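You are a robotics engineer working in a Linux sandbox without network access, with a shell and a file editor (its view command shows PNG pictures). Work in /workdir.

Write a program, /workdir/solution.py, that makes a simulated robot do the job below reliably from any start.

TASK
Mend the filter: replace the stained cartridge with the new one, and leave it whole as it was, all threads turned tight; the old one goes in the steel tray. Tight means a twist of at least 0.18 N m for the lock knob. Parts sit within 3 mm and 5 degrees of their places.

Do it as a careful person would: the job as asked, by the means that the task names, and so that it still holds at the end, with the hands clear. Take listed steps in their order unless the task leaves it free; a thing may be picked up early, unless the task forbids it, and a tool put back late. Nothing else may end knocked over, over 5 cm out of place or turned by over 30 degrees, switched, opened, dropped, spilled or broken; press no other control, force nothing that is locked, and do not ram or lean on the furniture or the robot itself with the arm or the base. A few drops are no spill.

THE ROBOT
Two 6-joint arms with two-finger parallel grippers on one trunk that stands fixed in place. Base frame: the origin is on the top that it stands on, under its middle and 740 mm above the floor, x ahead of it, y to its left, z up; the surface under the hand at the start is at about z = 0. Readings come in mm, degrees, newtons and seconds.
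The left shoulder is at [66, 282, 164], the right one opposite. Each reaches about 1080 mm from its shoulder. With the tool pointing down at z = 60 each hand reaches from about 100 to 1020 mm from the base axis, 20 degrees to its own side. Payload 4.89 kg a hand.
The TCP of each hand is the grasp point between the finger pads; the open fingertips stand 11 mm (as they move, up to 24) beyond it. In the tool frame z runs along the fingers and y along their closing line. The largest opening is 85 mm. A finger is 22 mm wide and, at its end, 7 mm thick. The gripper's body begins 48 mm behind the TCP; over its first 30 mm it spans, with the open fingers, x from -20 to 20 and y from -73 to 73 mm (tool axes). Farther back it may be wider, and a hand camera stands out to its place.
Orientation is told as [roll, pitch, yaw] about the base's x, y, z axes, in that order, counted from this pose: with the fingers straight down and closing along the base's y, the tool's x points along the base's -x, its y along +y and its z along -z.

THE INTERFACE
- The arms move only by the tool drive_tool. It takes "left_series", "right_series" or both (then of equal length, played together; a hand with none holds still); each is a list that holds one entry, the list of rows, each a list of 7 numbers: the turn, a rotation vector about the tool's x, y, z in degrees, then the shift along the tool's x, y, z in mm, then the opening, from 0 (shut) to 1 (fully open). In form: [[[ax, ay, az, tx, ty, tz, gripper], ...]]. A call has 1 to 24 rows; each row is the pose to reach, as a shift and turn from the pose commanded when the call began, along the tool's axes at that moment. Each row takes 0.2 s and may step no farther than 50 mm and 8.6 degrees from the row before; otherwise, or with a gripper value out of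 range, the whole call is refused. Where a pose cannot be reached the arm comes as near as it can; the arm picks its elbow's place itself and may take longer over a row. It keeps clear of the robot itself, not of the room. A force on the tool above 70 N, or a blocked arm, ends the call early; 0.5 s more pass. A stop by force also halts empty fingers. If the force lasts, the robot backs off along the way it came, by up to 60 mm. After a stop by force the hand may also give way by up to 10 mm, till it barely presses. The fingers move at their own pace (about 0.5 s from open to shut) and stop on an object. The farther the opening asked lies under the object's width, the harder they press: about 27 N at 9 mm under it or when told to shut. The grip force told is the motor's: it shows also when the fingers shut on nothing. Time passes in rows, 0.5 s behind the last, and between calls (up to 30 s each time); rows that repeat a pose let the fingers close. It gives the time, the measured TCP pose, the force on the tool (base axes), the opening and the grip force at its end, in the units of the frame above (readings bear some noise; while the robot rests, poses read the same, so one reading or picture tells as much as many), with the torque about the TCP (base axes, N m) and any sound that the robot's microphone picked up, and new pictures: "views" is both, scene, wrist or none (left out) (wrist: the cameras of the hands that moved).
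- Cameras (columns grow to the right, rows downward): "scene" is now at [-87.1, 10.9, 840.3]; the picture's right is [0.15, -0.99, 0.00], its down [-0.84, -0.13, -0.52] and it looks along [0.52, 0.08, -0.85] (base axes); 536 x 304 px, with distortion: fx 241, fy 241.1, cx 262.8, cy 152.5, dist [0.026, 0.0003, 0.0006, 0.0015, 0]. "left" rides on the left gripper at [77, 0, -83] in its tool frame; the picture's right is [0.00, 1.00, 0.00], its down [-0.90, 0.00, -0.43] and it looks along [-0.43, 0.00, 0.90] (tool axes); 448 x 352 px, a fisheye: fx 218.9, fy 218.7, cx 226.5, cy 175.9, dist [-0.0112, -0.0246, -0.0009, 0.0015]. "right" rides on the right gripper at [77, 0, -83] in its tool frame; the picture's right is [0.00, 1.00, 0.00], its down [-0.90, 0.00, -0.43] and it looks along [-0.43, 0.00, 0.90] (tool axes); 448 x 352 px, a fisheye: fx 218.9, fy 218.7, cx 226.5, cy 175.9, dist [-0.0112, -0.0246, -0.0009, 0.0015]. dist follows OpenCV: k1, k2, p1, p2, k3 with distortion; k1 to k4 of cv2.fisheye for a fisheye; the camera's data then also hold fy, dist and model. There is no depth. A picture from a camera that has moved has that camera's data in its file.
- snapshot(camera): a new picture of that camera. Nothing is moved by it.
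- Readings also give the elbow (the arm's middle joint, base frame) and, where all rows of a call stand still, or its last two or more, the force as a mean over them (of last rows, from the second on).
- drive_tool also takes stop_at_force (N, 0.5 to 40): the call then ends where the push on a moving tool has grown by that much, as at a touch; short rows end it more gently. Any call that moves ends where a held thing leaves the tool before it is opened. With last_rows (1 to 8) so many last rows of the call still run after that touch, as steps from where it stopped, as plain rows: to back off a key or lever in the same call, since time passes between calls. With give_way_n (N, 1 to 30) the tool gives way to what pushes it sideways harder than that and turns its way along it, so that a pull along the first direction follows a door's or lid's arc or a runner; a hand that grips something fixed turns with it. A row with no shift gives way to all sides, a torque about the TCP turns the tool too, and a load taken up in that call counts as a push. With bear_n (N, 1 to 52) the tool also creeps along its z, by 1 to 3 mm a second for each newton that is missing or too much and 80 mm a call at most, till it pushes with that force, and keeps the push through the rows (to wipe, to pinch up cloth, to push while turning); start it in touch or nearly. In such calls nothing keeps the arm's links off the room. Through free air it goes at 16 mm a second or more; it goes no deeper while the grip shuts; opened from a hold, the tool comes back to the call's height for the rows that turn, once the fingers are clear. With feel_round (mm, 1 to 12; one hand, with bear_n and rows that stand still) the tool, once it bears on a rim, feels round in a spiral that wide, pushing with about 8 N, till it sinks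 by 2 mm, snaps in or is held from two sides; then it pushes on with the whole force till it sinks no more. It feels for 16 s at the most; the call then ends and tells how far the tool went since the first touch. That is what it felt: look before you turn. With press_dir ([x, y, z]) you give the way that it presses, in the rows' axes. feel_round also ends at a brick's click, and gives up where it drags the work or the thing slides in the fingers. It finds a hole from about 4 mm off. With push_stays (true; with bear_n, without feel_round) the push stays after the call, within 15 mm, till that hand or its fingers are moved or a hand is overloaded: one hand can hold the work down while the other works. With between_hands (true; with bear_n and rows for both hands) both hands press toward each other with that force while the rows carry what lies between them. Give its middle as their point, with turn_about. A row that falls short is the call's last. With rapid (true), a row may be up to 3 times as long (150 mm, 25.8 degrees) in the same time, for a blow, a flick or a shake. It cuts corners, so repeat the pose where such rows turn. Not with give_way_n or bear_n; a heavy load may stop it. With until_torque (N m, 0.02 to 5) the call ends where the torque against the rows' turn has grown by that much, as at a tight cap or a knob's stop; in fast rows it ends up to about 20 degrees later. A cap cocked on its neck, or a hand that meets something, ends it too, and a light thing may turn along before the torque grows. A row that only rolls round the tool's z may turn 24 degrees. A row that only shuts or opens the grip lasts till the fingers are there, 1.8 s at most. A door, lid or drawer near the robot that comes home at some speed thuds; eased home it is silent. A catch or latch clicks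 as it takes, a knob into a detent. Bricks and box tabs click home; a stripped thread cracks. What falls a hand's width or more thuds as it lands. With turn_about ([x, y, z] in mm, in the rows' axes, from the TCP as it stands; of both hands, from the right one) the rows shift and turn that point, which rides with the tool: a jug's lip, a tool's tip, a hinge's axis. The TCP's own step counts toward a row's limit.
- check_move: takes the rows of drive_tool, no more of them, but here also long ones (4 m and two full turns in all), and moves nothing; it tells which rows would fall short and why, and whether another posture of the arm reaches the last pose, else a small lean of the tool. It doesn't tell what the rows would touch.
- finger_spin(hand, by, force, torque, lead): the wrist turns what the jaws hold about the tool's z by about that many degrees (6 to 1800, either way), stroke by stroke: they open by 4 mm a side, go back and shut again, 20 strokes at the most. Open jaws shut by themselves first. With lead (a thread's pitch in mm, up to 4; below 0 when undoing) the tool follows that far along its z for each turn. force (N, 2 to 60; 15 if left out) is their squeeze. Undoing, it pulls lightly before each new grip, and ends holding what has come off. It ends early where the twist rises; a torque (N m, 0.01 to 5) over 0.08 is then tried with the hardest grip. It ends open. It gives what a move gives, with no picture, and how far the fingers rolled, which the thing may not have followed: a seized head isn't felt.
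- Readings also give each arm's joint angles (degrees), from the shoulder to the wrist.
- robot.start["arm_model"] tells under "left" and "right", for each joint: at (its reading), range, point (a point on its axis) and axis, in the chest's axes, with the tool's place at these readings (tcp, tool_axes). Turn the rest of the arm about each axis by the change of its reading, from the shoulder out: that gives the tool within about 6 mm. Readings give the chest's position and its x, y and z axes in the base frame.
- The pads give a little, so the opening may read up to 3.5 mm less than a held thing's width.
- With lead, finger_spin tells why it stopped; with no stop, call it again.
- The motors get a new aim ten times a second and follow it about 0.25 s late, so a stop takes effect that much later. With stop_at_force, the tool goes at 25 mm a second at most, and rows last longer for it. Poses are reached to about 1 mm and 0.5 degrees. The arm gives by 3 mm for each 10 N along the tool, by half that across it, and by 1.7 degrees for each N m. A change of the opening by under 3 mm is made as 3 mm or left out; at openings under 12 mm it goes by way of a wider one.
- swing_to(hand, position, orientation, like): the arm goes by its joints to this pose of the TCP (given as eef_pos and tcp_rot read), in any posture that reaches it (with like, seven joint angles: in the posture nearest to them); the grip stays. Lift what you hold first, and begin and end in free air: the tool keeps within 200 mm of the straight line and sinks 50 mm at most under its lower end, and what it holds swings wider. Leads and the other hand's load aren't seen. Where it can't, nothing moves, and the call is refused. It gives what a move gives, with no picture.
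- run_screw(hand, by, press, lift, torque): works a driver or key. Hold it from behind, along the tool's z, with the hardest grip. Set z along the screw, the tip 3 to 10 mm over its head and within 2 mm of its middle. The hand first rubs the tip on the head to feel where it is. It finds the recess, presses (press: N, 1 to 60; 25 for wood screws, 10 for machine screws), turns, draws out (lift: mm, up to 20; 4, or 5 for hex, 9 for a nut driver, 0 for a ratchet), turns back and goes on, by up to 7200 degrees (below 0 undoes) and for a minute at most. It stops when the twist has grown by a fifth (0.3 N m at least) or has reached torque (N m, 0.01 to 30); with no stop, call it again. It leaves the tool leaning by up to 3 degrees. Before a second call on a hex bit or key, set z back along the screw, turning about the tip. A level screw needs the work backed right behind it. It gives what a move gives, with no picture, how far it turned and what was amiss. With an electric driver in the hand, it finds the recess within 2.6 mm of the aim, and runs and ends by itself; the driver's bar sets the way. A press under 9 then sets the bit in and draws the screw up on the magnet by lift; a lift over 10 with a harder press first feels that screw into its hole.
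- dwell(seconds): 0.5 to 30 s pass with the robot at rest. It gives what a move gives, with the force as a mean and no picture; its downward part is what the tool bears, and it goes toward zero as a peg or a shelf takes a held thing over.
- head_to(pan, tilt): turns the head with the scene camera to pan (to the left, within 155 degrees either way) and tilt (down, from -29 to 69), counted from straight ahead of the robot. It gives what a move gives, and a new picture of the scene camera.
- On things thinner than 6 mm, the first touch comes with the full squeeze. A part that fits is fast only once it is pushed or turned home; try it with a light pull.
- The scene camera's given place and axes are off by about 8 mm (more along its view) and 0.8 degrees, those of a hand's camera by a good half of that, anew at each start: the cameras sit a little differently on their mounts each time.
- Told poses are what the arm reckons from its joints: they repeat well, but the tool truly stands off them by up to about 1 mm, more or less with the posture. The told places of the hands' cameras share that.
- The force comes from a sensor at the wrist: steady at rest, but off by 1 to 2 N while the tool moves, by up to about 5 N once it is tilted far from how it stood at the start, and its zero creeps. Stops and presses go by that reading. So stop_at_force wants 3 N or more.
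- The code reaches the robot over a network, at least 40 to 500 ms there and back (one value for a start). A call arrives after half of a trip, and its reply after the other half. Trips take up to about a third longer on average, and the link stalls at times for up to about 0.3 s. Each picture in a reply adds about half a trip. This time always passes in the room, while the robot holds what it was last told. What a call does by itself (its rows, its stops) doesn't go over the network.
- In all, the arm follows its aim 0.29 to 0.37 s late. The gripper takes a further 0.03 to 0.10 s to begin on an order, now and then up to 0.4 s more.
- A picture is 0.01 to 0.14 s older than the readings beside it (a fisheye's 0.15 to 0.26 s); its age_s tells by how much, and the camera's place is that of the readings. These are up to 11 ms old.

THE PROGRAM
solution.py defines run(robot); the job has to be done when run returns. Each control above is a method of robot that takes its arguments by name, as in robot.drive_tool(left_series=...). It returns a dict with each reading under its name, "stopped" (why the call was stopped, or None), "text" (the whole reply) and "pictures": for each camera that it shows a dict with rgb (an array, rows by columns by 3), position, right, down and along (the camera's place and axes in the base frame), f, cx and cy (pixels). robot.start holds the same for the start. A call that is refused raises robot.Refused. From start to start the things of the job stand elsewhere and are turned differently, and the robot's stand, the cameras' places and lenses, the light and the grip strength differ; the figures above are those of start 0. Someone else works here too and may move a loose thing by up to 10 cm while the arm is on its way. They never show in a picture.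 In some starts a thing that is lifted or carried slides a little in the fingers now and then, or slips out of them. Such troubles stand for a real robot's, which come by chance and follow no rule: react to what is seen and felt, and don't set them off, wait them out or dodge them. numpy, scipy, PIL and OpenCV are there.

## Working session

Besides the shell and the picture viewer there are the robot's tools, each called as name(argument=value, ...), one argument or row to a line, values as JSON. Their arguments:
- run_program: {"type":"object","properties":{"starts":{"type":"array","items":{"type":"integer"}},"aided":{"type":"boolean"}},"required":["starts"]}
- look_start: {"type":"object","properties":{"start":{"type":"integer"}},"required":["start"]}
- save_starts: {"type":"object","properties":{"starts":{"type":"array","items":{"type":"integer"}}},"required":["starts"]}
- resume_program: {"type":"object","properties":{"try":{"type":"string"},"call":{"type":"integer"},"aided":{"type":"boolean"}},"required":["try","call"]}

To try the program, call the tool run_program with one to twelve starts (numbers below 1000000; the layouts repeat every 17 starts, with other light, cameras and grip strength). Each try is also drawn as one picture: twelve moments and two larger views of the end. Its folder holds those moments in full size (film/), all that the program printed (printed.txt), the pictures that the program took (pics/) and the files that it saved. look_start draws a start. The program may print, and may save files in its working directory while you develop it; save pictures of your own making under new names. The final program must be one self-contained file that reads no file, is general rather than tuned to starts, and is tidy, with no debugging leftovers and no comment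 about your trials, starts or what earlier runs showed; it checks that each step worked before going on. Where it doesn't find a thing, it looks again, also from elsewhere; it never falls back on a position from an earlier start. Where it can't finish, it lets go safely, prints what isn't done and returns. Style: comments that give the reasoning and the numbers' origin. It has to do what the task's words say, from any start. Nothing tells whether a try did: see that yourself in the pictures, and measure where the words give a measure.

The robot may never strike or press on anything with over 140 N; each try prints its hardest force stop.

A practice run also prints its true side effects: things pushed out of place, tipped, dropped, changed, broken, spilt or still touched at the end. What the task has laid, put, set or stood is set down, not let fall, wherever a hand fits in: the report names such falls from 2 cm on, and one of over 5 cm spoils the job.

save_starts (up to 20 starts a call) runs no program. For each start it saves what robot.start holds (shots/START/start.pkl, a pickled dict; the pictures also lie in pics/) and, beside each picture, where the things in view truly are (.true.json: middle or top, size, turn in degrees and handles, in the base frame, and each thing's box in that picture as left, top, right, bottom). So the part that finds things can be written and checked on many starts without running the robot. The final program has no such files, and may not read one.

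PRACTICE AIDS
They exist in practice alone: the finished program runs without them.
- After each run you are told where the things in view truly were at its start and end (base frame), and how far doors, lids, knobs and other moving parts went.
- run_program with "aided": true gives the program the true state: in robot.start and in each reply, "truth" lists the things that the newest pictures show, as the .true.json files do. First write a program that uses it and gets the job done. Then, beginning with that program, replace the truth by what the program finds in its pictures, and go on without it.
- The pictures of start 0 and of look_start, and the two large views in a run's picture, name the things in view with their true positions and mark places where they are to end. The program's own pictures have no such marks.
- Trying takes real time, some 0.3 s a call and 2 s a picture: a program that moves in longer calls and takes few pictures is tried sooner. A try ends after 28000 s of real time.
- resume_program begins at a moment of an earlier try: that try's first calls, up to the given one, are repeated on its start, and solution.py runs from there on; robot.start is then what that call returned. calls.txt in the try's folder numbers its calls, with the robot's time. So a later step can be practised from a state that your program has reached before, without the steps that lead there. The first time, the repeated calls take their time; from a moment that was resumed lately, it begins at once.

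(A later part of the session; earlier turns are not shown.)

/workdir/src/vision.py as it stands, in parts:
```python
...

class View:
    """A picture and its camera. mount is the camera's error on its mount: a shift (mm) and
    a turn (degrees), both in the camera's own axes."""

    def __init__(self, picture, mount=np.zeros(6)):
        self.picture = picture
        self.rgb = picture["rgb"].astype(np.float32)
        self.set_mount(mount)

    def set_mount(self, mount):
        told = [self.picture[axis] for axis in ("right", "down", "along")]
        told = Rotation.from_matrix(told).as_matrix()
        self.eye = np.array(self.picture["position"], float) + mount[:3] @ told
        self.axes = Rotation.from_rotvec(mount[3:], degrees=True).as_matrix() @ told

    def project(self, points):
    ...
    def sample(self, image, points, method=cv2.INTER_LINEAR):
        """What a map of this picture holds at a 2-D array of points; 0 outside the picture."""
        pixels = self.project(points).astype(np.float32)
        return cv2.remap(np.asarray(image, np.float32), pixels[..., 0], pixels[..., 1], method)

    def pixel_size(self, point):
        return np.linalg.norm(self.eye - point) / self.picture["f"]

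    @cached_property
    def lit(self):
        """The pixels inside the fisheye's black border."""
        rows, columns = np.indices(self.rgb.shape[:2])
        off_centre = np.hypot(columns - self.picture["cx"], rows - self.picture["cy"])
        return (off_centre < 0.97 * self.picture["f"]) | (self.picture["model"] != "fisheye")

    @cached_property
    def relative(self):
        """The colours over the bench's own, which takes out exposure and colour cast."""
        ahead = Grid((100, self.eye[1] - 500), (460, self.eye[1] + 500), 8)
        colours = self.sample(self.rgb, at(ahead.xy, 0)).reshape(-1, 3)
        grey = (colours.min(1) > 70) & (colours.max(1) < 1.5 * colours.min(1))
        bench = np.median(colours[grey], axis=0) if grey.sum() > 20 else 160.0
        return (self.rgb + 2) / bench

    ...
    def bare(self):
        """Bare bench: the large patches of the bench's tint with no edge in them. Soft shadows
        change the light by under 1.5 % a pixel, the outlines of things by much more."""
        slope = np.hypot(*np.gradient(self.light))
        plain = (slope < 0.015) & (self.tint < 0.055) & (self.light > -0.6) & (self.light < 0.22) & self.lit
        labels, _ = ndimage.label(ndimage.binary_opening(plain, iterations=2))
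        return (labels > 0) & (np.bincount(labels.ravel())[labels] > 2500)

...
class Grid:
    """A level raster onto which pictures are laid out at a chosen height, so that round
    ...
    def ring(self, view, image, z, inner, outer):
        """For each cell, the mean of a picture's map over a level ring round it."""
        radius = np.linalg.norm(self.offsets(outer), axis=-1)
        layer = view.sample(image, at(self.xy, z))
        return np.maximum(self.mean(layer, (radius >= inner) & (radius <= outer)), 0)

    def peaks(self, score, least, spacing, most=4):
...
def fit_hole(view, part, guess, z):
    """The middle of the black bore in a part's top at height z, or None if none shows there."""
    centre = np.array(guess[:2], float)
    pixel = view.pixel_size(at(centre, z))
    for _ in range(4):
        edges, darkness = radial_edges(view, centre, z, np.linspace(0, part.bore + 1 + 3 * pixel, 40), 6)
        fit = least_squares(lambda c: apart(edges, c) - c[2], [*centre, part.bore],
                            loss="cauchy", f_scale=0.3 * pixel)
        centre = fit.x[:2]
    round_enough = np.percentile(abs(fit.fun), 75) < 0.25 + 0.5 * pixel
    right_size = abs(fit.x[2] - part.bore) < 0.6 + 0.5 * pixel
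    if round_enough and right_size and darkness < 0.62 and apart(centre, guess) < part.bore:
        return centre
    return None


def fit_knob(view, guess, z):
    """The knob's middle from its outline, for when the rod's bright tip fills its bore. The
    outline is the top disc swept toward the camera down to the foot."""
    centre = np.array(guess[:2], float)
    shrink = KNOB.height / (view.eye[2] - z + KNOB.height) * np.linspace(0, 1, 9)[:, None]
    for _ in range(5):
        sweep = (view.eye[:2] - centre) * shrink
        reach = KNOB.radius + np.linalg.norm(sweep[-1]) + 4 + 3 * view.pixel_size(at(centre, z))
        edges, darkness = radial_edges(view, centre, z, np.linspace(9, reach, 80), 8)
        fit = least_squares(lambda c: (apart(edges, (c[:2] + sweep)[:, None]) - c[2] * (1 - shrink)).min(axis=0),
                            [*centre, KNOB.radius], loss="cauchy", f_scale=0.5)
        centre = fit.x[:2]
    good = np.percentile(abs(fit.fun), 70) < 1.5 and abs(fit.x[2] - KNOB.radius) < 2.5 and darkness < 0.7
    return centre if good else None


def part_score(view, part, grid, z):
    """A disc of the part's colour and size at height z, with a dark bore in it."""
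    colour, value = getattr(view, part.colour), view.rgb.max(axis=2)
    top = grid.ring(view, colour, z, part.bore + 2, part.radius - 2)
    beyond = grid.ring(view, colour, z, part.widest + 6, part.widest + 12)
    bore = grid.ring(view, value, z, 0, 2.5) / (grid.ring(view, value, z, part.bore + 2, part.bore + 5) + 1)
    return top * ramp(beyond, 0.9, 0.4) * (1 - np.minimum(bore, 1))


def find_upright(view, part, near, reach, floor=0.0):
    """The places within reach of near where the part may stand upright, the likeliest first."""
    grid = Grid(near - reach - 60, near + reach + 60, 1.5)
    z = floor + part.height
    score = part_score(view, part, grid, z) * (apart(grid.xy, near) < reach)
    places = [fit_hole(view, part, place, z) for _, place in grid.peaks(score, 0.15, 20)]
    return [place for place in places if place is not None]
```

View /tmp/m.png

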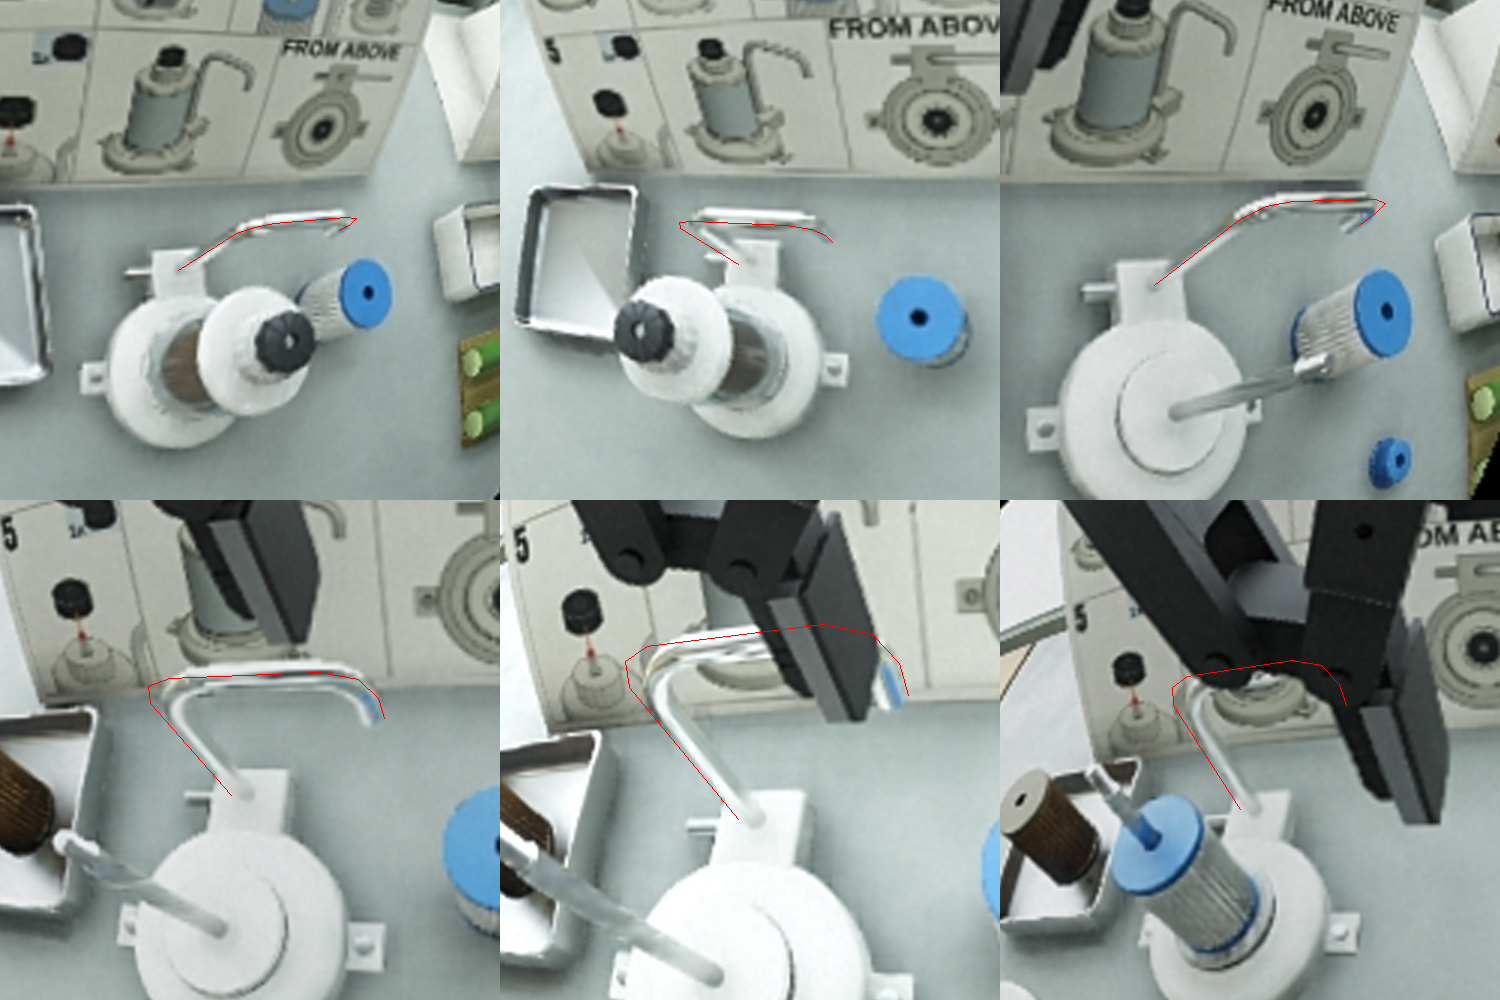

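```bash
cd /workdir; cat > src/a_head.py <<'E'
"""Mend a water filter: swap its stained cartridge for the new one.

The filter is a stack on an upright rod: cartridge, sealing collar (a push fit), housing and
lock knob (threaded). One hand takes the stack apart, stands the parts on free bench, puts the
old cartridge in the steel tray and builds the stack up again round the new one.

Each loose part has a black bore in the middle of its top. The hand camera finds that bore just
before each grip and again before the part goes on the rod; heights are found by touch.

Lengths are in mm, angles in degrees, forces in N and torques in N m, all in the base frame.
"""

from collections import namedtuple
from functools import cached_property

import cv2
import numpy as np
from scipy import ndimage
from scipy.optimize import least_squares
from scipy.spatial.transform import Rotation

# The kit, as measured on it.
#   colour: the map of View that shows its top;  radius: of the top, where it is gripped
#   widest, bore: radii;  seat: the height of its foot in the whole filter
#   grip: how far over its foot the fingertips stop, with the hand upright and with it leaning.
#         They keep off the bench, the collar's flange and the housing's cap. A cartridge is
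#         taken by its last 9 mm, as the rod stands 58 mm out of it and would meet the palm.
Part = namedtuple("Part", "name colour radius widest height bore seat grip")
KNOB = Part("lock knob", "black", 16.5, 17, 18, 3.9, 150, (3, 3))
HOUSING = Part("housing", "pale", 21, 39, 126, 5.25, 24, (111, 111))
COLLAR = Part("sealing collar", "blue", 15, 19, 18, 5.0, 107, (6, 6))
OLD = Part("stained cartridge", "brown", 27, 27, 75, 5.3, 32, (66.4, 40))
NEW = Part("new cartridge", "blue", 27, 27, 75, 5.3, 32, (66.4, 40))
ROD_TIP = 165
PITCH = 1.25                # M8, right-handed
TRAY_HALF, TRAY_FLOOR, TRAY_RIM = 64, 4, 28

TIGHT = 0.34                # about twice the 0.18 asked for, so that it holds whatever the sensor errs
CARRY = ROD_TIP + 17        # height of a carried part's foot: room for it to slide in the fingers
TRAVEL = 240                # height of the empty hand: its fingertips pass over all of the kit
LOOKOUT = 390               # height for looking about: well over the leaflets, which are 265 high
PALM_ON_ROD = ROD_TIP - 48  # TCP height at which the palm meets the rod


class Trouble(Exception):
    """The job can't go on."""


class Amiss(Trouble):
    """A part isn't where it should be: it is to be found, and the step done again."""


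def ramp(x, low, high):
    """0 at low, 1 at high and even in between: a threshold with a soft edge."""
    return np.clip((x - low) / (high - low), 0, 1).astype(np.float32)


def heading(degrees):
    return np.stack([np.cos(np.radians(degrees)), np.sin(np.radians(degrees))], -1)


def wrap(degrees):
    return (degrees + 180) % 360 - 180


def at(xy, z):
    """Points at height z over the places xy."""
    xy = np.asarray(xy, float)[..., :2]
    return np.concatenate([xy, np.full(xy.shape[:-1] + (1,), float(z))], -1)


def apart(a, b):
    """The level distance between places."""
    return np.linalg.norm(np.asarray(a)[..., :2] - np.asarray(b)[..., :2], axis=-1)


def top_of(part):
    return part.seat + part.height
E
python3 - <<'E'
s=open('/workdir/src/vision.py').read()
s=s[s.index('class View:'):]
s=s.replace('''    @cached_property
    def blue(self):''','''    @cached_property
    def pale(self):
        """White at its dullest: seen against the window, the bench is as bright."""
        return ramp(self.relative.min(axis=2), 0.7, 0.9) * ramp(self.tint, 0.16, 0.1) * self.lit

    @cached_property
    def blue(self):''')
a=s.index('def part_score')
s=s[:a]+'''def find_upright(view, part, near, reach, floor=0):
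    """The places within reach of near where the part may stand, the likeliest first: a disc of
    its colour and size at the height of its top, with a dark bore in the middle."""
    grid, z = Grid(near - reach - 60, near + reach + 60, 1.5), floor + part.height
    colour, value = getattr(view, part.colour), view.rgb.max(axis=2)
    bore = grid.ring(view, value, z, 0, 2.5) / (grid.ring(view, value, z, part.bore + 2, part.bore + 5) + 1)
    score = grid.ring(view, colour, z, part.bore + 2, part.radius - 2) * (1 - np.minimum(bore, 1))
    if part is HOUSING:  # its outline may not show, but no print has so wide a blank round a dot
        score *= ramp(grid.ring(view, colour, z, part.bore + 3, part.widest - 6), 0.75, 0.92)
    else:
        score *= ramp(grid.ring(view, colour, z, part.widest + 6, part.widest + 12), 0.9, 0.4)
    return grid.peaks(score * (apart(grid.xy, near) < reach), 0.25, 20)


class Calibration:
    """The hand camera sits up to some mm and half a degree off its told pose, more than the
    parts' play on the rod. Sightings of marks that stand still, taken with the wrist rolled
    to several sides, give both that error and where the marks truly are."""

    def __init__(self):
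        self.mount, self.marks, self.sightings = np.zeros(6), {}, []

    def add(self, mark, view, point, error):
        """The mark seems to be at point in this view, to within error mm."""
        self.marks.setdefault(mark, point)
        self.sightings.append((mark, view, view.project(point), error / view.pixel_size(point)))

    def solve(self):
        names = list(self.marks)

        def misfit(state):
            self.mount = state[:6].copy()
            for name, place in zip(names, state[6:].reshape(-1, 2)):
                self.marks[name] = at(place, self.marks[name][2])
            errors = [self.mount / [3, 3, 3, 0.3, 0.3, 0.3]]  # the spread the camera's data allow
            for mark, view, pixel, error in self.sightings:
                view.set_mount(self.mount)
                errors.append((view.project(self.marks[mark]) - pixel) / error)
            return np.concatenate(errors)

        first = np.concatenate([self.mount] + [self.marks[name][:2] for name in names])
        misfit(least_squares(misfit, first, loss="soft_l1").x)
'''
s=s.replace("darkness < 0.62","darkness < 0.7")
open('/workdir/src/b_vision.py','w').write("\n\n# ---------------------------------------------------------------------------------- seeing\n\n"+s)
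E
cat > src/c_bench.py <<'E'


# ----------------------------------------------------------------------------------- room

def fingertip(width):
    """How far the fingertips stand beyond the TCP: the linkage swings them out as it shuts."""
    return np.interp(width, [0, 16, 33, 54, 70, 85], [24, 24, 23, 20.6, 17, 11])


def hand_points(width):
    """Points that fill the hand at this opening, in its own axes."""
    def box(x, y, z, spacing=12):
        sides = [np.linspace(a, b, int(abs(b - a) / spacing) + 2) for a, b in (x, y, z)]
        return np.stack(np.meshgrid(*sides), -1).reshape(-1, 3)

    half, tip = width / 2, fingertip(width)
    finger = np.vstack([box((-11, 11), (half, half + 8), (tip, tip - 15)),
                        box((-12, 12), (half, half + 14), (tip - 15, tip - 37)),
                        box((-19, 19), (half, half + 28), (tip - 45, -48))])
    body = box((-40, 40), (-40, 40), (-78, -180), 20)
    return np.vstack([finger, finger * [1, -1, 1], body[np.hypot(body[:, 0], body[:, 1]) < 46],
                      box((-20, 20), (-half - 30, half + 30), (-48, -78), 15),  # palm and knuckles
                      box((40, 97), (-20, 20), (-68, -110), 15),                # camera
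                      box((-55, 55), (-55, 55), (-190, -280), 30)])             # wrist


class Bench:
    """What stands where. Known things are sets of upright cylinders (x, y, radius, foot, top);
    everything else is the ground on which no picture showed bare bench."""

    def __init__(self, axis, spout):
        self.grid = Grid(axis - [330, 520], axis + [250, 520], 5)
        self.rest = None
        # Toward the spout's foot and to the left of that: the base with its lugs, the stack,
        # the spout's block, inlet and riser, its arch and its outlet.
        shape = [(0, 0, 63, 0, 24), (0, 72, 13, 0, 12), (0, -72, 13, 0, 12), (0, 0, 39, 0, 168),
                 (76, 0, 24, 0, 32), (76, 28, 12, 0, 24), (76, 0, 9, 0, 140), (76, -90, 10, 102, 140)]
        shape += [(76, side, 10, 125, 142) for side in range(-10, -90, -10)]
        self.things = {"filter": self.turned(shape, axis, spout)}

    @staticmethod
    def turned(shape, place, turn):
        shape = np.array(shape, float)
        shape[:, :2] = place + shape[:, :1] * heading(turn) + shape[:, 1:2] * heading(turn + 90)
        return shape

    def set_part(self, part, place):
        self.things[part] = self.turned([(0, 0, part.widest, 0, part.height)], place, 0)

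    def set_tray(self, place, turn):
        wall = [(TRAY_HALF, along, 5, 0, TRAY_RIM) for along in np.linspace(-60, 60, 11)]
        self.things["tray"] = np.vstack([self.turned(wall, place, turn + side) for side in range(0, 360, 90)])
        self.tray_floor = self.turned([(0, 0, TRAY_HALF, 0, TRAY_FLOOR)], place, 0)

    def map_rest(self, views):
        """Ground is free where any view shows bare bench or one of the known things on it."""
        free = np.zeros(self.grid.xy.shape[:2], bool)
        for view in views:
            explained = view.bare.astype(np.uint8)
            for x, y, radius, foot, top in np.vstack([*self.things.values(), self.tray_floor]):
                rim = [x, y] + (radius + 20) * heading(np.arange(0, 360, 30))  # 20: its shadow
                outline = view.project(np.vstack([at(rim, foot), at(rim, top)])).astype(np.int32)
                if foot == 0 and top < 40:  # a tall thing hides ground that other views must tell
                    cv2.fillConvexPoly(explained, cv2.convexHull(outline), 1)
            free |= view.sample(explained & view.lit, at(self.grid.xy, 0)) > 0.5
        for x, y, radius, foot, _ in np.vstack(list(self.things.values())):
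            free |= (apart(self.grid.xy, (x, y)) < radius + 22) & (foot == 0)
        free = ~ndimage.binary_opening(~np.pad(free, 2))[2:-2, 2:-2]
        free[[0, -1]] = free[:, [0, -1]] = False
        self.rest = (ndimage.distance_transform_edt(free) - ndimage.distance_transform_edt(~free)) * self.grid.cell

    def clearance(self, points, without=None):
        """Each point's distance from everything but one part. The things of the other kits
        are up to 50 high and the leaflets lean back, so the rest is taken to narrow upward."""
        cells = np.moveaxis((points[..., :2] - self.grid.xy[0, 0]) / self.grid.cell, -1, 0)
        room = ndimage.map_coordinates(self.rest, cells, order=1, mode="nearest")
        room = room + 0.35 * np.maximum(points[..., 2] - 50, 0)
        for x, y, radius, foot, top in np.vstack([v for k, v in self.things.items() if k is not without]):
            beside = np.maximum(apart(points, (x, y)) - radius, 0)
            over = np.maximum(np.maximum(points[..., 2] - top, foot - points[..., 2]), 0)
            room = np.minimum(room, np.hypot(beside, over))
        return room
E
cat > src/d_hand.py <<'E'


# --------------------------------------------------------------------------------- moving

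def tool_axes(yaw, lean=0.0, roll=0.0):
    """A lean tips the wrist toward the bearing yaw, which brings the camera over the fingers."""
    return Rotation.from_euler("xyz", [roll, lean, yaw], degrees=True).as_matrix() @ np.diag([-1.0, 1.0, -1.0])


Pose = namedtuple("Pose", "place yaw lean opening")


class Hand:
    """One arm. Rows count from the commanded pose, which the robot doesn't tell, so that is
    kept here as aim. Its yaw isn't wrapped: the wrist has under a full turn of travel."""

    ROLL = 162  # of the wrist's 175 degrees to either side

    def __init__(self, robot, side):
        self.robot, self.side, self.sign = robot, side, 1 if side == "left" else -1
        first_joint = robot.start["arm_model"][side]["point"][0]
        self.base = (robot.start["chest position"] + first_joint @ np.array(robot.start["chest axes"]))[:2]
        self.holds = None
        self.read(robot.start)
        self.aim = Pose(self.place, 0.0, 0.0, 85.0)
        self.resync()

    def read(self, reply):
        def reading(name):
            return np.array(reply[f"{self.side}_{name}"], float)

        self.place, self.force, self.width = reading("eef_pos"), reading("contact_force"), reading("grip_width")
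        self.twist, self.text = reading("moment")[2], reply["text"]
        roll, lean, yaw = reading("tcp_rot")
        joints = reading("joint angles")
        rough = self.sign * (joints[-1] - joints[0])
        self.axes, self.yaw = tool_axes(yaw, lean, roll), rough + wrap(yaw - rough)

    def resync(self, turn=True):
        """Take the commanded pose from the readings; the arm gives by 0.3 mm a newton along
        the tool and by half that across it."""
        give = self.axes @ ([0.15, 0.15, 0.3] * (self.force @ self.axes))
        self.aim = self.aim._replace(place=self.place - give)
        if turn:
            self.aim, self.aim_axes = self.aim._replace(yaw=self.yaw), self.axes

    def middle_yaw(self, place):
        """The yaw at which the wrist is in the middle of its travel, with the tool over place.
        The wrist stands 133 mm beside the plane of the arm."""
        x, y = place[:2] - self.base
        return np.degrees(np.arctan2(y, x) + self.sign * np.arcsin(min(1, 133.3 / np.hypot(x, y))))

    def reachable_yaw(self, yaw, place):
        middle = self.middle_yaw(place)
        return middle + np.clip(wrap(yaw - middle), -self.ROLL, self.ROLL)

    def outside(self, places, radius=270):
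        """Places moved out from the arm's base to where the upright tool reaches them."""
        places = np.array(places, float)
        stretch = np.maximum(1, radius / apart(places, self.base))[..., None]
        places[..., :2] = self.base + (places[..., :2] - self.base) * stretch
        return places

    def line(self, start, end, step):
        """Poses from start to end, within a row's limits and not cutting close by the arm's base."""
        turn = np.hypot(end.yaw - start.yaw, end.lean - start.lean)
        count = int(max(1, np.ceil(np.linalg.norm(end.place - start.place) / step), np.ceil(turn / 8)))
        radius = min(270, apart(start.place, self.base), apart(end.place, self.base))
        while True:
            places = self.outside(np.linspace(start.place, end.place, count + 1), radius)
            if np.linalg.norm(np.diff(places, axis=0), axis=1).max() < 48:
                break
            count += 1
        yaws, leans = np.linspace(start.yaw, end.yaw, count + 1), np.linspace(start.lean, end.lean, count + 1)
        return [Pose(*pose, end.opening) for pose in zip(places, yaws, leans)][1:]

    def series(self, rows):
        return {f"{self.side}_series": [[[float(value) for value in row] for row in rows]]}

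    def rows(self, poses):
        return [[*Rotation.from_matrix(self.aim_axes.T @ tool_axes(pose.yaw, pose.lean)).as_rotvec(degrees=True),
                 *(pose.place - self.aim.place) @ self.aim_axes, min(1, pose.opening / 85)] for pose in poses]

    def can_reach(self, *ends):
        poses = [self.aim]
        for end in ends:
            poses += self.line(poses[-1], end, 45)
        poses = poses[::-1][::len(poses) // 24 + 1][::-1]
        return "fall short" not in self.robot.check_move(**self.series(self.rows(poses)))["text"]

    def drive(self, rows, end, **options):
        """One call, which should bring the hand to end. False if something stopped it on the way."""
        reply = self.robot.drive_tool(**self.series(rows), **options)
        self.read(reply)
        self.aim, self.aim_axes = end, tool_axes(end.yaw, end.lean)
        stopped = reply["stopped"]
        turned_off = np.degrees(Rotation.from_matrix(self.axes.T @ self.aim_axes).magnitude())
        short = "bear_n" not in options and (np.linalg.norm(self.place - end.place) > 10 or turned_off > 4)
        if stopped or short or "bear_n" in options:
            self.resync(turn=turned_off > 0.5)
        if self.holds and self.width < 2 * self.holds.radius - 6:  # the pads give by 3.5 at most
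            part, self.holds = self.holds, None
            raise Amiss(f"the {part.name} slipped out of the fingers")
        if (stopped and not options) or (short and not stopped):
            raise Trouble(f"the {self.side} arm didn't get to its aim ({stopped or 'out of reach'})")
        return not stopped

    def move(self, place=None, step=45, rest=0, stop_at_force=None, **changes):
        """Go straight to a pose; what isn't named stays. False if it touched something first."""
        end = self.aim._replace(place=self.aim.place if place is None else np.array(place, float), **changes)
        poses = self.line(self.aim, end, step) + [end] * rest
        options = {"stop_at_force": stop_at_force} if stop_at_force else {}
        return all(self.drive(self.rows(batch), batch[-1], **options)
                   for batch in (poses[i:i + 24] for i in range(0, len(poses), 24)))

    def to_height(self, z, **how):
        return self.move(at(self.aim.place, z), **how)

    def lower(self, z, force=5, step=10):
        """Go down by feel. Short rows go slower, for where a hard touch is due."""
        return self.to_height(z, stop_at_force=force, step=step)

    def settle(self, place):
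        """In free air, take out the up to 1 mm by which the arm misses its aim."""
        for _ in range(4):
            if apart(self.place, place) < 0.25 and abs(self.place[2] - place[2]) < 0.6:
                return
            self.aim = self.aim._replace(place=self.place)
            self.move(place, rest=1)

    def roll(self, by, pitch=0.0, step=23, **options):
        """Turn the upright tool counterclockwise, rising as a thread of that pitch would."""
        turns = np.linspace(0, by, int(np.ceil(abs(by) / step)) + 1)[1:]
        rows = [[0, 0, -turn, 0, 0, -pitch * turn / 360, min(1, self.aim.opening / 85)] for turn in turns]
        end = self.aim._replace(place=self.aim.place + [0, 0, pitch * by / 360], yaw=self.aim.yaw + by)
        return not rows or self.drive(rows, end, **options)

    def bear(self, force, **options):
        """Push along the fingers with this force, for some 3 s."""
        self.drive(self.rows([self.aim] * 14), self.aim, bear_n=force, **options)

    def open(self, opening):
        self.holds = None
        self.move(opening=opening)

    def grip(self, part):
        """Shut the fingers and tell whether they stopped on something of the part's width."""
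        self.move(opening=0, rest=1)
        self.holds = part if abs(self.width - 2 * part.radius) < 4 else None
        return self.holds is part

    def picture(self):
        return self.robot.snapshot(camera=self.side)["pictures"][self.side]
E
```

```text
(no output)
```

```bash
cd /workdir && ls -la . src dev && cat src/a_head.py src/b_vision.py
```

```text
.:
total 44
drwxr-xr-x  8 agent agent 4096 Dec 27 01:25 .
drwxr-xr-x 22 root  root  4096 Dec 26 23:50 ..
drwxr-xr-x  2 agent agent 4096 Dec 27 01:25 dev
drwxr-xr-x  2 agent agent 4096 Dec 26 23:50 pics
drwxr-xr-x 38 agent agent 4096 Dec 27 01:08 runs
drwxr-xr-x 19 agent agent 4096 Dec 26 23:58 shots
-rw-r--r--  1 agent agent 9541 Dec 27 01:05 solution.py
drwxr-xr-x  2 agent agent 4096 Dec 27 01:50 src
drwxr-xr-x  3 agent agent 4096 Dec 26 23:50 start0

dev:
total 64
drwxr-xr-x 2 agent agent 4096 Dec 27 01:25 .
drwxr-xr-x 8 agent agent 4096 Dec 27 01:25 ..
-rw-r--r-- 1 agent agent 9355 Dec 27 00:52 aided1.py
-rw-r--r-- 1 agent agent 9541 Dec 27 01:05 aided2.py
-rw-r--r-- 1 agent agent 1380 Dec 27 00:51 cam.py
-rw-r--r-- 1 agent agent  437 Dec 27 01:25 data.py
-rw-r--r-- 1 agent agent 2909 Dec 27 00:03 lib0.py
-rw-r--r-- 1 agent agent 4382 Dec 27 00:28 lib1.py
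-rw-r--r-- 1 agent agent  603 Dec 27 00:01 mont.py
-rw-r--r-- 1 agent agent  720 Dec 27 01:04 pm.py
-rw-r--r-- 1 agent agent  929 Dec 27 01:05 slides.py

src:
total 68
drwxr-xr-x 2 agent agent  4096 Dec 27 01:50 .
drwxr-xr-x 8 agent agent  4096 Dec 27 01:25 ..
-rw-r--r-- 1 agent agent  3218 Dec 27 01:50 a_head.py
-rw-r--r-- 1 agent agent 13300 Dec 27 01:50 b_vision.py
-rw-r--r-- 1 agent agent  4780 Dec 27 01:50 c_bench.py
-rw-r--r-- 1 agent agent  7762 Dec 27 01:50 d_hand.py
-rw-r--r-- 1 agent agent  5979 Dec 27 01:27 v0.py
-rw-r--r-- 1 agent agent 12879 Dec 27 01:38 vision.py
"""Mend a water filter: swap its stained cartridge for the new one.

The filter is a stack on an upright rod: cartridge, sealing collar (a push fit), housing and
lock knob (threaded). One hand takes the stack apart, stands the parts on free bench, puts the
old cartridge in the steel tray and builds the stack up again round the new one.

Each loose part has a black bore in the middle of its top. The hand camera finds that bore just
before each grip and again before the part goes on the rod; heights are found by touch.

Lengths are in mm, angles in degrees, forces in N and torques in N m, all in the base frame.
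"""

from collections import namedtuple
from functools import cached_property

import cv2
import numpy as np
from scipy import ndimage
from scipy.optimize import least_squares
from scipy.spatial.transform import Rotation

# The kit, as measured on it.
#   colour: the map of View that shows its top;  radius: of the top, where it is gripped
#   widest, bore: radii;  seat: the height of its foot in the whole filter
#   grip: how far over its foot the fingertips stop, with the hand upright and with it leaning.
#         They keep off the bench, the collar's flange and the housing's cap. A cartridge is
#         taken by its last 9 mm, as the rod stands 58 mm out of it and would meet the palm.
Part = namedtuple("Part", "name colour radius widest height bore seat grip")
KNOB = Part("lock knob", "black", 16.5, 17, 18, 3.9, 150, (3, 3))
HOUSING = Part("housing", "pale", 21, 39, 126, 5.25, 24, (111, 111))
COLLAR = Part("sealing collar", "blue", 15, 19, 18, 5.0, 107, (6, 6))
OLD = Part("stained cartridge", "brown", 27, 27, 75, 5.3, 32, (66.4, 40))
NEW = Part("new cartridge", "blue", 27, 27, 75, 5.3, 32, (66.4, 40))
ROD_TIP = 165
PITCH = 1.25                # M8, right-handed
TRAY_HALF, TRAY_FLOOR, TRAY_RIM = 64, 4, 28

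TIGHT = 0.34                # about twice the 0.18 asked for, so that it holds whatever the sensor errs
CARRY = ROD_TIP + 17        # height of a carried part's foot: room for it to slide in the fingers
TRAVEL = 240                # height of the empty hand: its fingertips pass over all of the kit
LOOKOUT = 390               # height for looking about: well over the leaflets, which are 265 high
PALM_ON_ROD = ROD_TIP - 48  # TCP height at which the palm meets the rod


class Trouble(Exception):
    """The job can't go on."""


class Amiss(Trouble):
    """A part isn't where it should be: it is to be found, and the step done again."""


def ramp(x, low, high):
    """0 at low, 1 at high and even in between: a threshold with a soft edge."""
    return np.clip((x - low) / (high - low), 0, 1).astype(np.float32)


def heading(degrees):
    return np.stack([np.cos(np.radians(degrees)), np.sin(np.radians(degrees))], -1)


def wrap(degrees):
    return (degrees + 180) % 360 - 180


def at(xy, z):
    """Points at height z over the places xy."""
    xy = np.asarray(xy, float)[..., :2]
    return np.concatenate([xy, np.full(xy.shape[:-1] + (1,), float(z))], -1)


def apart(a, b):
    """The level distance between places."""
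    return np.linalg.norm(np.asarray(a)[..., :2] - np.asarray(b)[..., :2], axis=-1)


def top_of(part):
    return part.seat + part.height


# ---------------------------------------------------------------------------------- seeing

class View:
    """A picture and its camera. mount is the camera's error on its mount: a shift (mm) and
    a turn (degrees), both in the camera's own axes."""

    def __init__(self, picture, mount=np.zeros(6)):
        self.picture = picture
        self.rgb = picture["rgb"].astype(np.float32)
        self.set_mount(mount)

    def set_mount(self, mount):
        told = [self.picture[axis] for axis in ("right", "down", "along")]
        told = Rotation.from_matrix(told).as_matrix()
        self.eye = np.array(self.picture["position"], float) + mount[:3] @ told
        self.axes = Rotation.from_rotvec(mount[3:], degrees=True).as_matrix() @ told

    def project(self, points):
        lens = self.picture
        q = (np.asarray(points, float) - self.eye) @ self.axes.T
        side = np.hypot(q[..., 0], q[..., 1]) + 1e-9
        angle = np.minimum(np.arctan2(side, q[..., 2]), 1.25)  # all beyond lies outside the picture
        if lens["model"] == "fisheye":
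            t, terms = angle, lens["dist"]
        else:
            t, terms = np.tan(angle), lens["dist"][:2]
        scale = t * (1 + sum(k * t ** (2 * i + 2) for i, k in enumerate(terms))) / side
        return np.stack([lens["f"] * q[..., 0] * scale + lens["cx"],
                         lens["fy"] * q[..., 1] * scale + lens["cy"]], -1)

    def sample(self, image, points, method=cv2.INTER_LINEAR):
        """What a map of this picture holds at a 2-D array of points; 0 outside the picture."""
        pixels = self.project(points).astype(np.float32)
        return cv2.remap(np.asarray(image, np.float32), pixels[..., 0], pixels[..., 1], method)

    def pixel_size(self, point):
        return np.linalg.norm(self.eye - point) / self.picture["f"]

    @cached_property
    def lit(self):
        """The pixels inside the fisheye's black border."""
        rows, columns = np.indices(self.rgb.shape[:2])
        off_centre = np.hypot(columns - self.picture["cx"], rows - self.picture["cy"])
        return (off_centre < 0.97 * self.picture["f"]) | (self.picture["model"] != "fisheye")

    @cached_property
    def relative(self):
        """The colours over the bench's own, which takes out exposure and colour cast."""
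        ahead = Grid((100, self.eye[1] - 500), (460, self.eye[1] + 500), 8)
        colours = self.sample(self.rgb, at(ahead.xy, 0)).reshape(-1, 3)
        grey = (colours.min(1) > 70) & (colours.max(1) < 1.5 * colours.min(1))
        bench = np.median(colours[grey], axis=0) if grey.sum() > 20 else 160.0
        return (self.rgb + 2) / bench

    @cached_property
    def light(self):
        return np.log(cv2.GaussianBlur(self.relative, (0, 0), 1.0)).mean(axis=2)

    @cached_property
    def tint(self):
        colour = np.log(cv2.GaussianBlur(self.relative, (0, 0), 1.4))
        return np.linalg.norm(colour - colour.mean(axis=2, keepdims=True), axis=2)

    @cached_property
    def bare(self):
        """Bare bench: the large patches of the bench's tint with no edge in them. Soft shadows
        change the light by under 1.5 % a pixel, the outlines of things by much more."""
        slope = np.hypot(*np.gradient(self.light))
        plain = (slope < 0.015) & (self.tint < 0.055) & (self.light > -0.6) & (self.light < 0.22) & self.lit
        labels, _ = ndimage.label(ndimage.binary_opening(plain, iterations=2))
        return (labels > 0) & (np.bincount(labels.ravel())[labels] > 2500)

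    @cached_property
    def black(self):
        return ramp(self.relative.max(axis=2), 0.8, 0.6) * self.lit * (1 - self.blue)

    @cached_property
    def white(self):
        return ramp(self.relative.min(axis=2), 1.0, 1.12) * self.lit

    @cached_property
    def pale(self):
        """White at its dullest: seen against the window, the bench is as bright."""
        return ramp(self.relative.min(axis=2), 0.7, 0.9) * ramp(self.tint, 0.16, 0.1) * self.lit

    @cached_property
    def blue(self):
        return ramp(self.relative[..., 2] / self.relative[..., 0], 1.4, 1.8) * (self.rgb[..., 2] > 45)

    @cached_property
    def brown(self):
        return ramp(self.relative[..., 0] / self.relative[..., 2], 1.12, 1.22) * (self.rgb[..., 0] > 30)


class Grid:
    """A level raster onto which pictures are laid out at a chosen height, so that round
    things show round and in their true size."""

    def __init__(self, low, high, cell):
        self.cell = cell
        self.xy = np.stack(np.meshgrid(np.arange(low[0], high[0], cell),
                                       np.arange(low[1], high[1], cell), indexing="ij"), -1)

    def offsets(self, reach):
        n = int(reach / self.cell) + 1
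        return np.moveaxis(np.mgrid[-n:n + 1, -n:n + 1], 0, -1) * self.cell

    @staticmethod
    def mean(layer, stencil):
        kernel = (stencil / stencil.sum()).astype(np.float32)
        return cv2.filter2D(layer.astype(np.float32), -1, kernel, borderType=cv2.BORDER_CONSTANT)

    def ring(self, view, image, z, inner, outer):
        """For each cell, the mean of a picture's map over a level ring round it."""
        radius = np.linalg.norm(self.offsets(outer), axis=-1)
        layer = view.sample(image, at(self.xy, z))
        return np.maximum(self.mean(layer, (radius >= inner) & (radius <= outer)), 0)

    def peaks(self, score, least, spacing, most=4):
        found, score = [], score.copy()
        while len(found) < most and score.max() >= least:
            place = self.xy[np.unravel_index(score.argmax(), score.shape)].astype(float)
            found.append((float(score.max()), place))
            score[apart(self.xy, place) < spacing] = 0
        return found


def filter_score(view, grid):
    """A lone black knob over a white cap over a white base, with bare bench round it."""
    knob = grid.ring(view, view.black, 160, 6, 14) * ramp(grid.ring(view, view.black, 160, 32, 44), 0.3, 0.1)
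    return (knob * grid.ring(view, view.white, 132, 27, 37) * np.sqrt(grid.ring(view, view.white, 24, 45, 58))
            * ramp(grid.ring(view, view.bare, 0, 90, 130), 0.0, 0.3))


def spout_bearing(views, axis):
    """The spout stands on a white block beside the base, square to the base's two lugs."""
    angles = np.arange(0, 360, 3.0)
    def whiteness(turn, radii, z):
        points = at(axis + heading(angles + turn)[:, None] * np.array(radii)[:, None], z)
        return np.mean([view.sample(view.white, points).mean(axis=1) for view in views], axis=0)
    block = sum(whiteness(turn, (70, 78, 86), 22) for turn in (-9, 0, 9)) / 3
    lugs = sum(whiteness(turn, (68, 73, 78), 6) for turn in (-90, 90)) / 2
    return angles[np.argmax(ndimage.gaussian_filter1d(block + lugs, 1, mode="wrap"))]


def find_tray(views, grid, empty=True):
    """The steel tray mirrors the room, so it is known by its shape: four straight walls in a
    square, bare bench round them and, while it is empty, a plain floor. Gives (score, middle, turn)."""
    plane = at(grid.xy, 16)  # half way up the walls, whose upper and lower edges both show
    edges, bare, seen = 0, 0, 1e-3
    for view in views:
        shown = view.sample(view.lit, plane) > 0.99
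        slope = np.stack(np.gradient(view.sample(view.light, plane), grid.cell), -1)
        size = np.linalg.norm(slope, axis=-1, keepdims=True) + 1e-6
        across = slope / size * np.sqrt(ramp(size, 0.004, 0.015)) * shown[..., None]
        edges = edges + across[..., :, None] * across[..., None, :]
        bare, seen = bare + view.sample(view.bare, plane), seen + shown
    edges = edges / seen[..., None, None]
    radius = np.linalg.norm(grid.offsets(125), axis=-1)
    likely = ramp(grid.mean(bare / seen, (radius > 100) & (radius < 125)), 0.05, 0.25)
    if empty:
        likely *= ramp(grid.mean(edges[..., 0, 0] + edges[..., 1, 1], radius < 48), 0.75, 0.35)
    offsets, best = grid.offsets(90), (0.0, None, None)
    for turn in range(0, 90, 5):
        score = likely
        for side in range(0, 360, 90):
            out, along = heading(turn + side), heading(turn + side + 90)
            wall = (abs(offsets @ out - 63) < 7) & (abs(offsets @ along) < 55)
            score = score * np.maximum(grid.mean(edges @ out @ out - edges @ along @ along, wall), 0) ** 0.25
        for value, place in grid.peaks(score, best[0], 1, most=1):
            best = (value, place, turn)
    return best


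def radial_edges(view, centre, z, radii, inside):
    """Going outward from a dark middle in 48 directions, where the picture gets half as
    bright as it will be. inside tells how many of the radii lie safely in the dark."""
    points = at(centre + heading(np.arange(48) * 7.5)[:, None] * radii[:, None], z)
    values = view.sample(view.rgb.max(axis=2), points, cv2.INTER_CUBIC)
    dark, bright = np.median(values[:, :inside]), np.percentile(values, 92, axis=1)
    half, ray = (dark + bright) / 2, np.arange(48)
    k = np.maximum(np.argmax(values > half[:, None], axis=1), 1)
    share = np.clip((half - values[ray, k - 1]) / (values[ray, k] - values[ray, k - 1] + 1e-6), 0, 1)
    edges = points[ray, k - 1] + share[:, None] * (points[ray, k] - points[ray, k - 1])
    return edges[:, :2], dark / (np.median(bright) + 1)


def fit_hole(view, part, guess, z):
    """The middle of the black bore in a part's top at height z, or None if none shows there."""
    centre = np.array(guess[:2], float)
    pixel = view.pixel_size(at(centre, z))
    for _ in range(4):
        edges, darkness = radial_edges(view, centre, z, np.linspace(0, part.bore + 1 + 3 * pixel, 40), 6)
        fit = least_squares(lambda c: apart(edges, c) - c[2], [*centre, part.bore],
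                            loss="cauchy", f_scale=0.3 * pixel)
        centre = fit.x[:2]
    round_enough = np.percentile(abs(fit.fun), 75) < 0.25 + 0.5 * pixel
    right_size = abs(fit.x[2] - part.bore) < 0.6 + 0.5 * pixel
    if round_enough and right_size and darkness < 0.7 and apart(centre, guess) < part.bore:
        return centre
    return None


def fit_knob(view, guess, z):
    """The knob's middle from its outline, for when the rod's bright tip fills its bore. The
    outline is the top disc swept toward the camera down to the foot."""
    centre = np.array(guess[:2], float)
    shrink = KNOB.height / (view.eye[2] - z + KNOB.height) * np.linspace(0, 1, 9)[:, None]
    for _ in range(5):
        sweep = (view.eye[:2] - centre) * shrink
        reach = KNOB.radius + np.linalg.norm(sweep[-1]) + 4 + 3 * view.pixel_size(at(centre, z))
        edges, darkness = radial_edges(view, centre, z, np.linspace(9, reach, 80), 8)
        fit = least_squares(lambda c: (apart(edges, (c[:2] + sweep)[:, None]) - c[2] * (1 - shrink)).min(axis=0),
                            [*centre, KNOB.radius], loss="cauchy", f_scale=0.5)
        centre = fit.x[:2]
    good = np.percentile(abs(fit.fun), 70) < 1.5 and abs(fit.x[2] - KNOB.radius) < 2.5 and darkness < 0.7
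    return centre if good else None


def find_upright(view, part, near, reach, floor=0):
    """The places within reach of near where the part may stand, the likeliest first: a disc of
    its colour and size at the height of its top, with a dark bore in the middle."""
    grid, z = Grid(near - reach - 60, near + reach + 60, 1.5), floor + part.height
    colour, value = getattr(view, part.colour), view.rgb.max(axis=2)
    bore = grid.ring(view, value, z, 0, 2.5) / (grid.ring(view, value, z, part.bore + 2, part.bore + 5) + 1)
    score = grid.ring(view, colour, z, part.bore + 2, part.radius - 2) * (1 - np.minimum(bore, 1))
    if part is HOUSING:  # its outline may not show, but no print has so wide a blank round a dot
        score *= ramp(grid.ring(view, colour, z, part.bore + 3, part.widest - 6), 0.75, 0.92)
    else:
        score *= ramp(grid.ring(view, colour, z, part.widest + 6, part.widest + 12), 0.9, 0.4)
    return grid.peaks(score * (apart(grid.xy, near) < reach), 0.25, 20)


class Calibration:
    """The hand camera sits up to some mm and half a degree off its told pose, more than the
    parts' play on the rod. Sightings of marks that stand still, taken with the wrist rolled
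    to several sides, give both that error and where the marks truly are."""

    def __init__(self):
        self.mount, self.marks, self.sightings = np.zeros(6), {}, []

    def add(self, mark, view, point, error):
        """The mark seems to be at point in this view, to within error mm."""
        self.marks.setdefault(mark, point)
        self.sightings.append((mark, view, view.project(point), error / view.pixel_size(point)))

    def solve(self):
        names = list(self.marks)

        def misfit(state):
            self.mount = state[:6].copy()
            for name, place in zip(names, state[6:].reshape(-1, 2)):
                self.marks[name] = at(place, self.marks[name][2])
            errors = [self.mount / [3, 3, 3, 0.3, 0.3, 0.3]]  # the spread the camera's data allow
            for mark, view, pixel, error in self.sightings:
                view.set_mount(self.mount)
                errors.append((view.project(self.marks[mark]) - pixel) / error)
            return np.concatenate(errors)

        first = np.concatenate([self.mount] + [self.marks[name][:2] for name in names])
        misfit(least_squares(misfit, first, loss="soft_l1").x)
```

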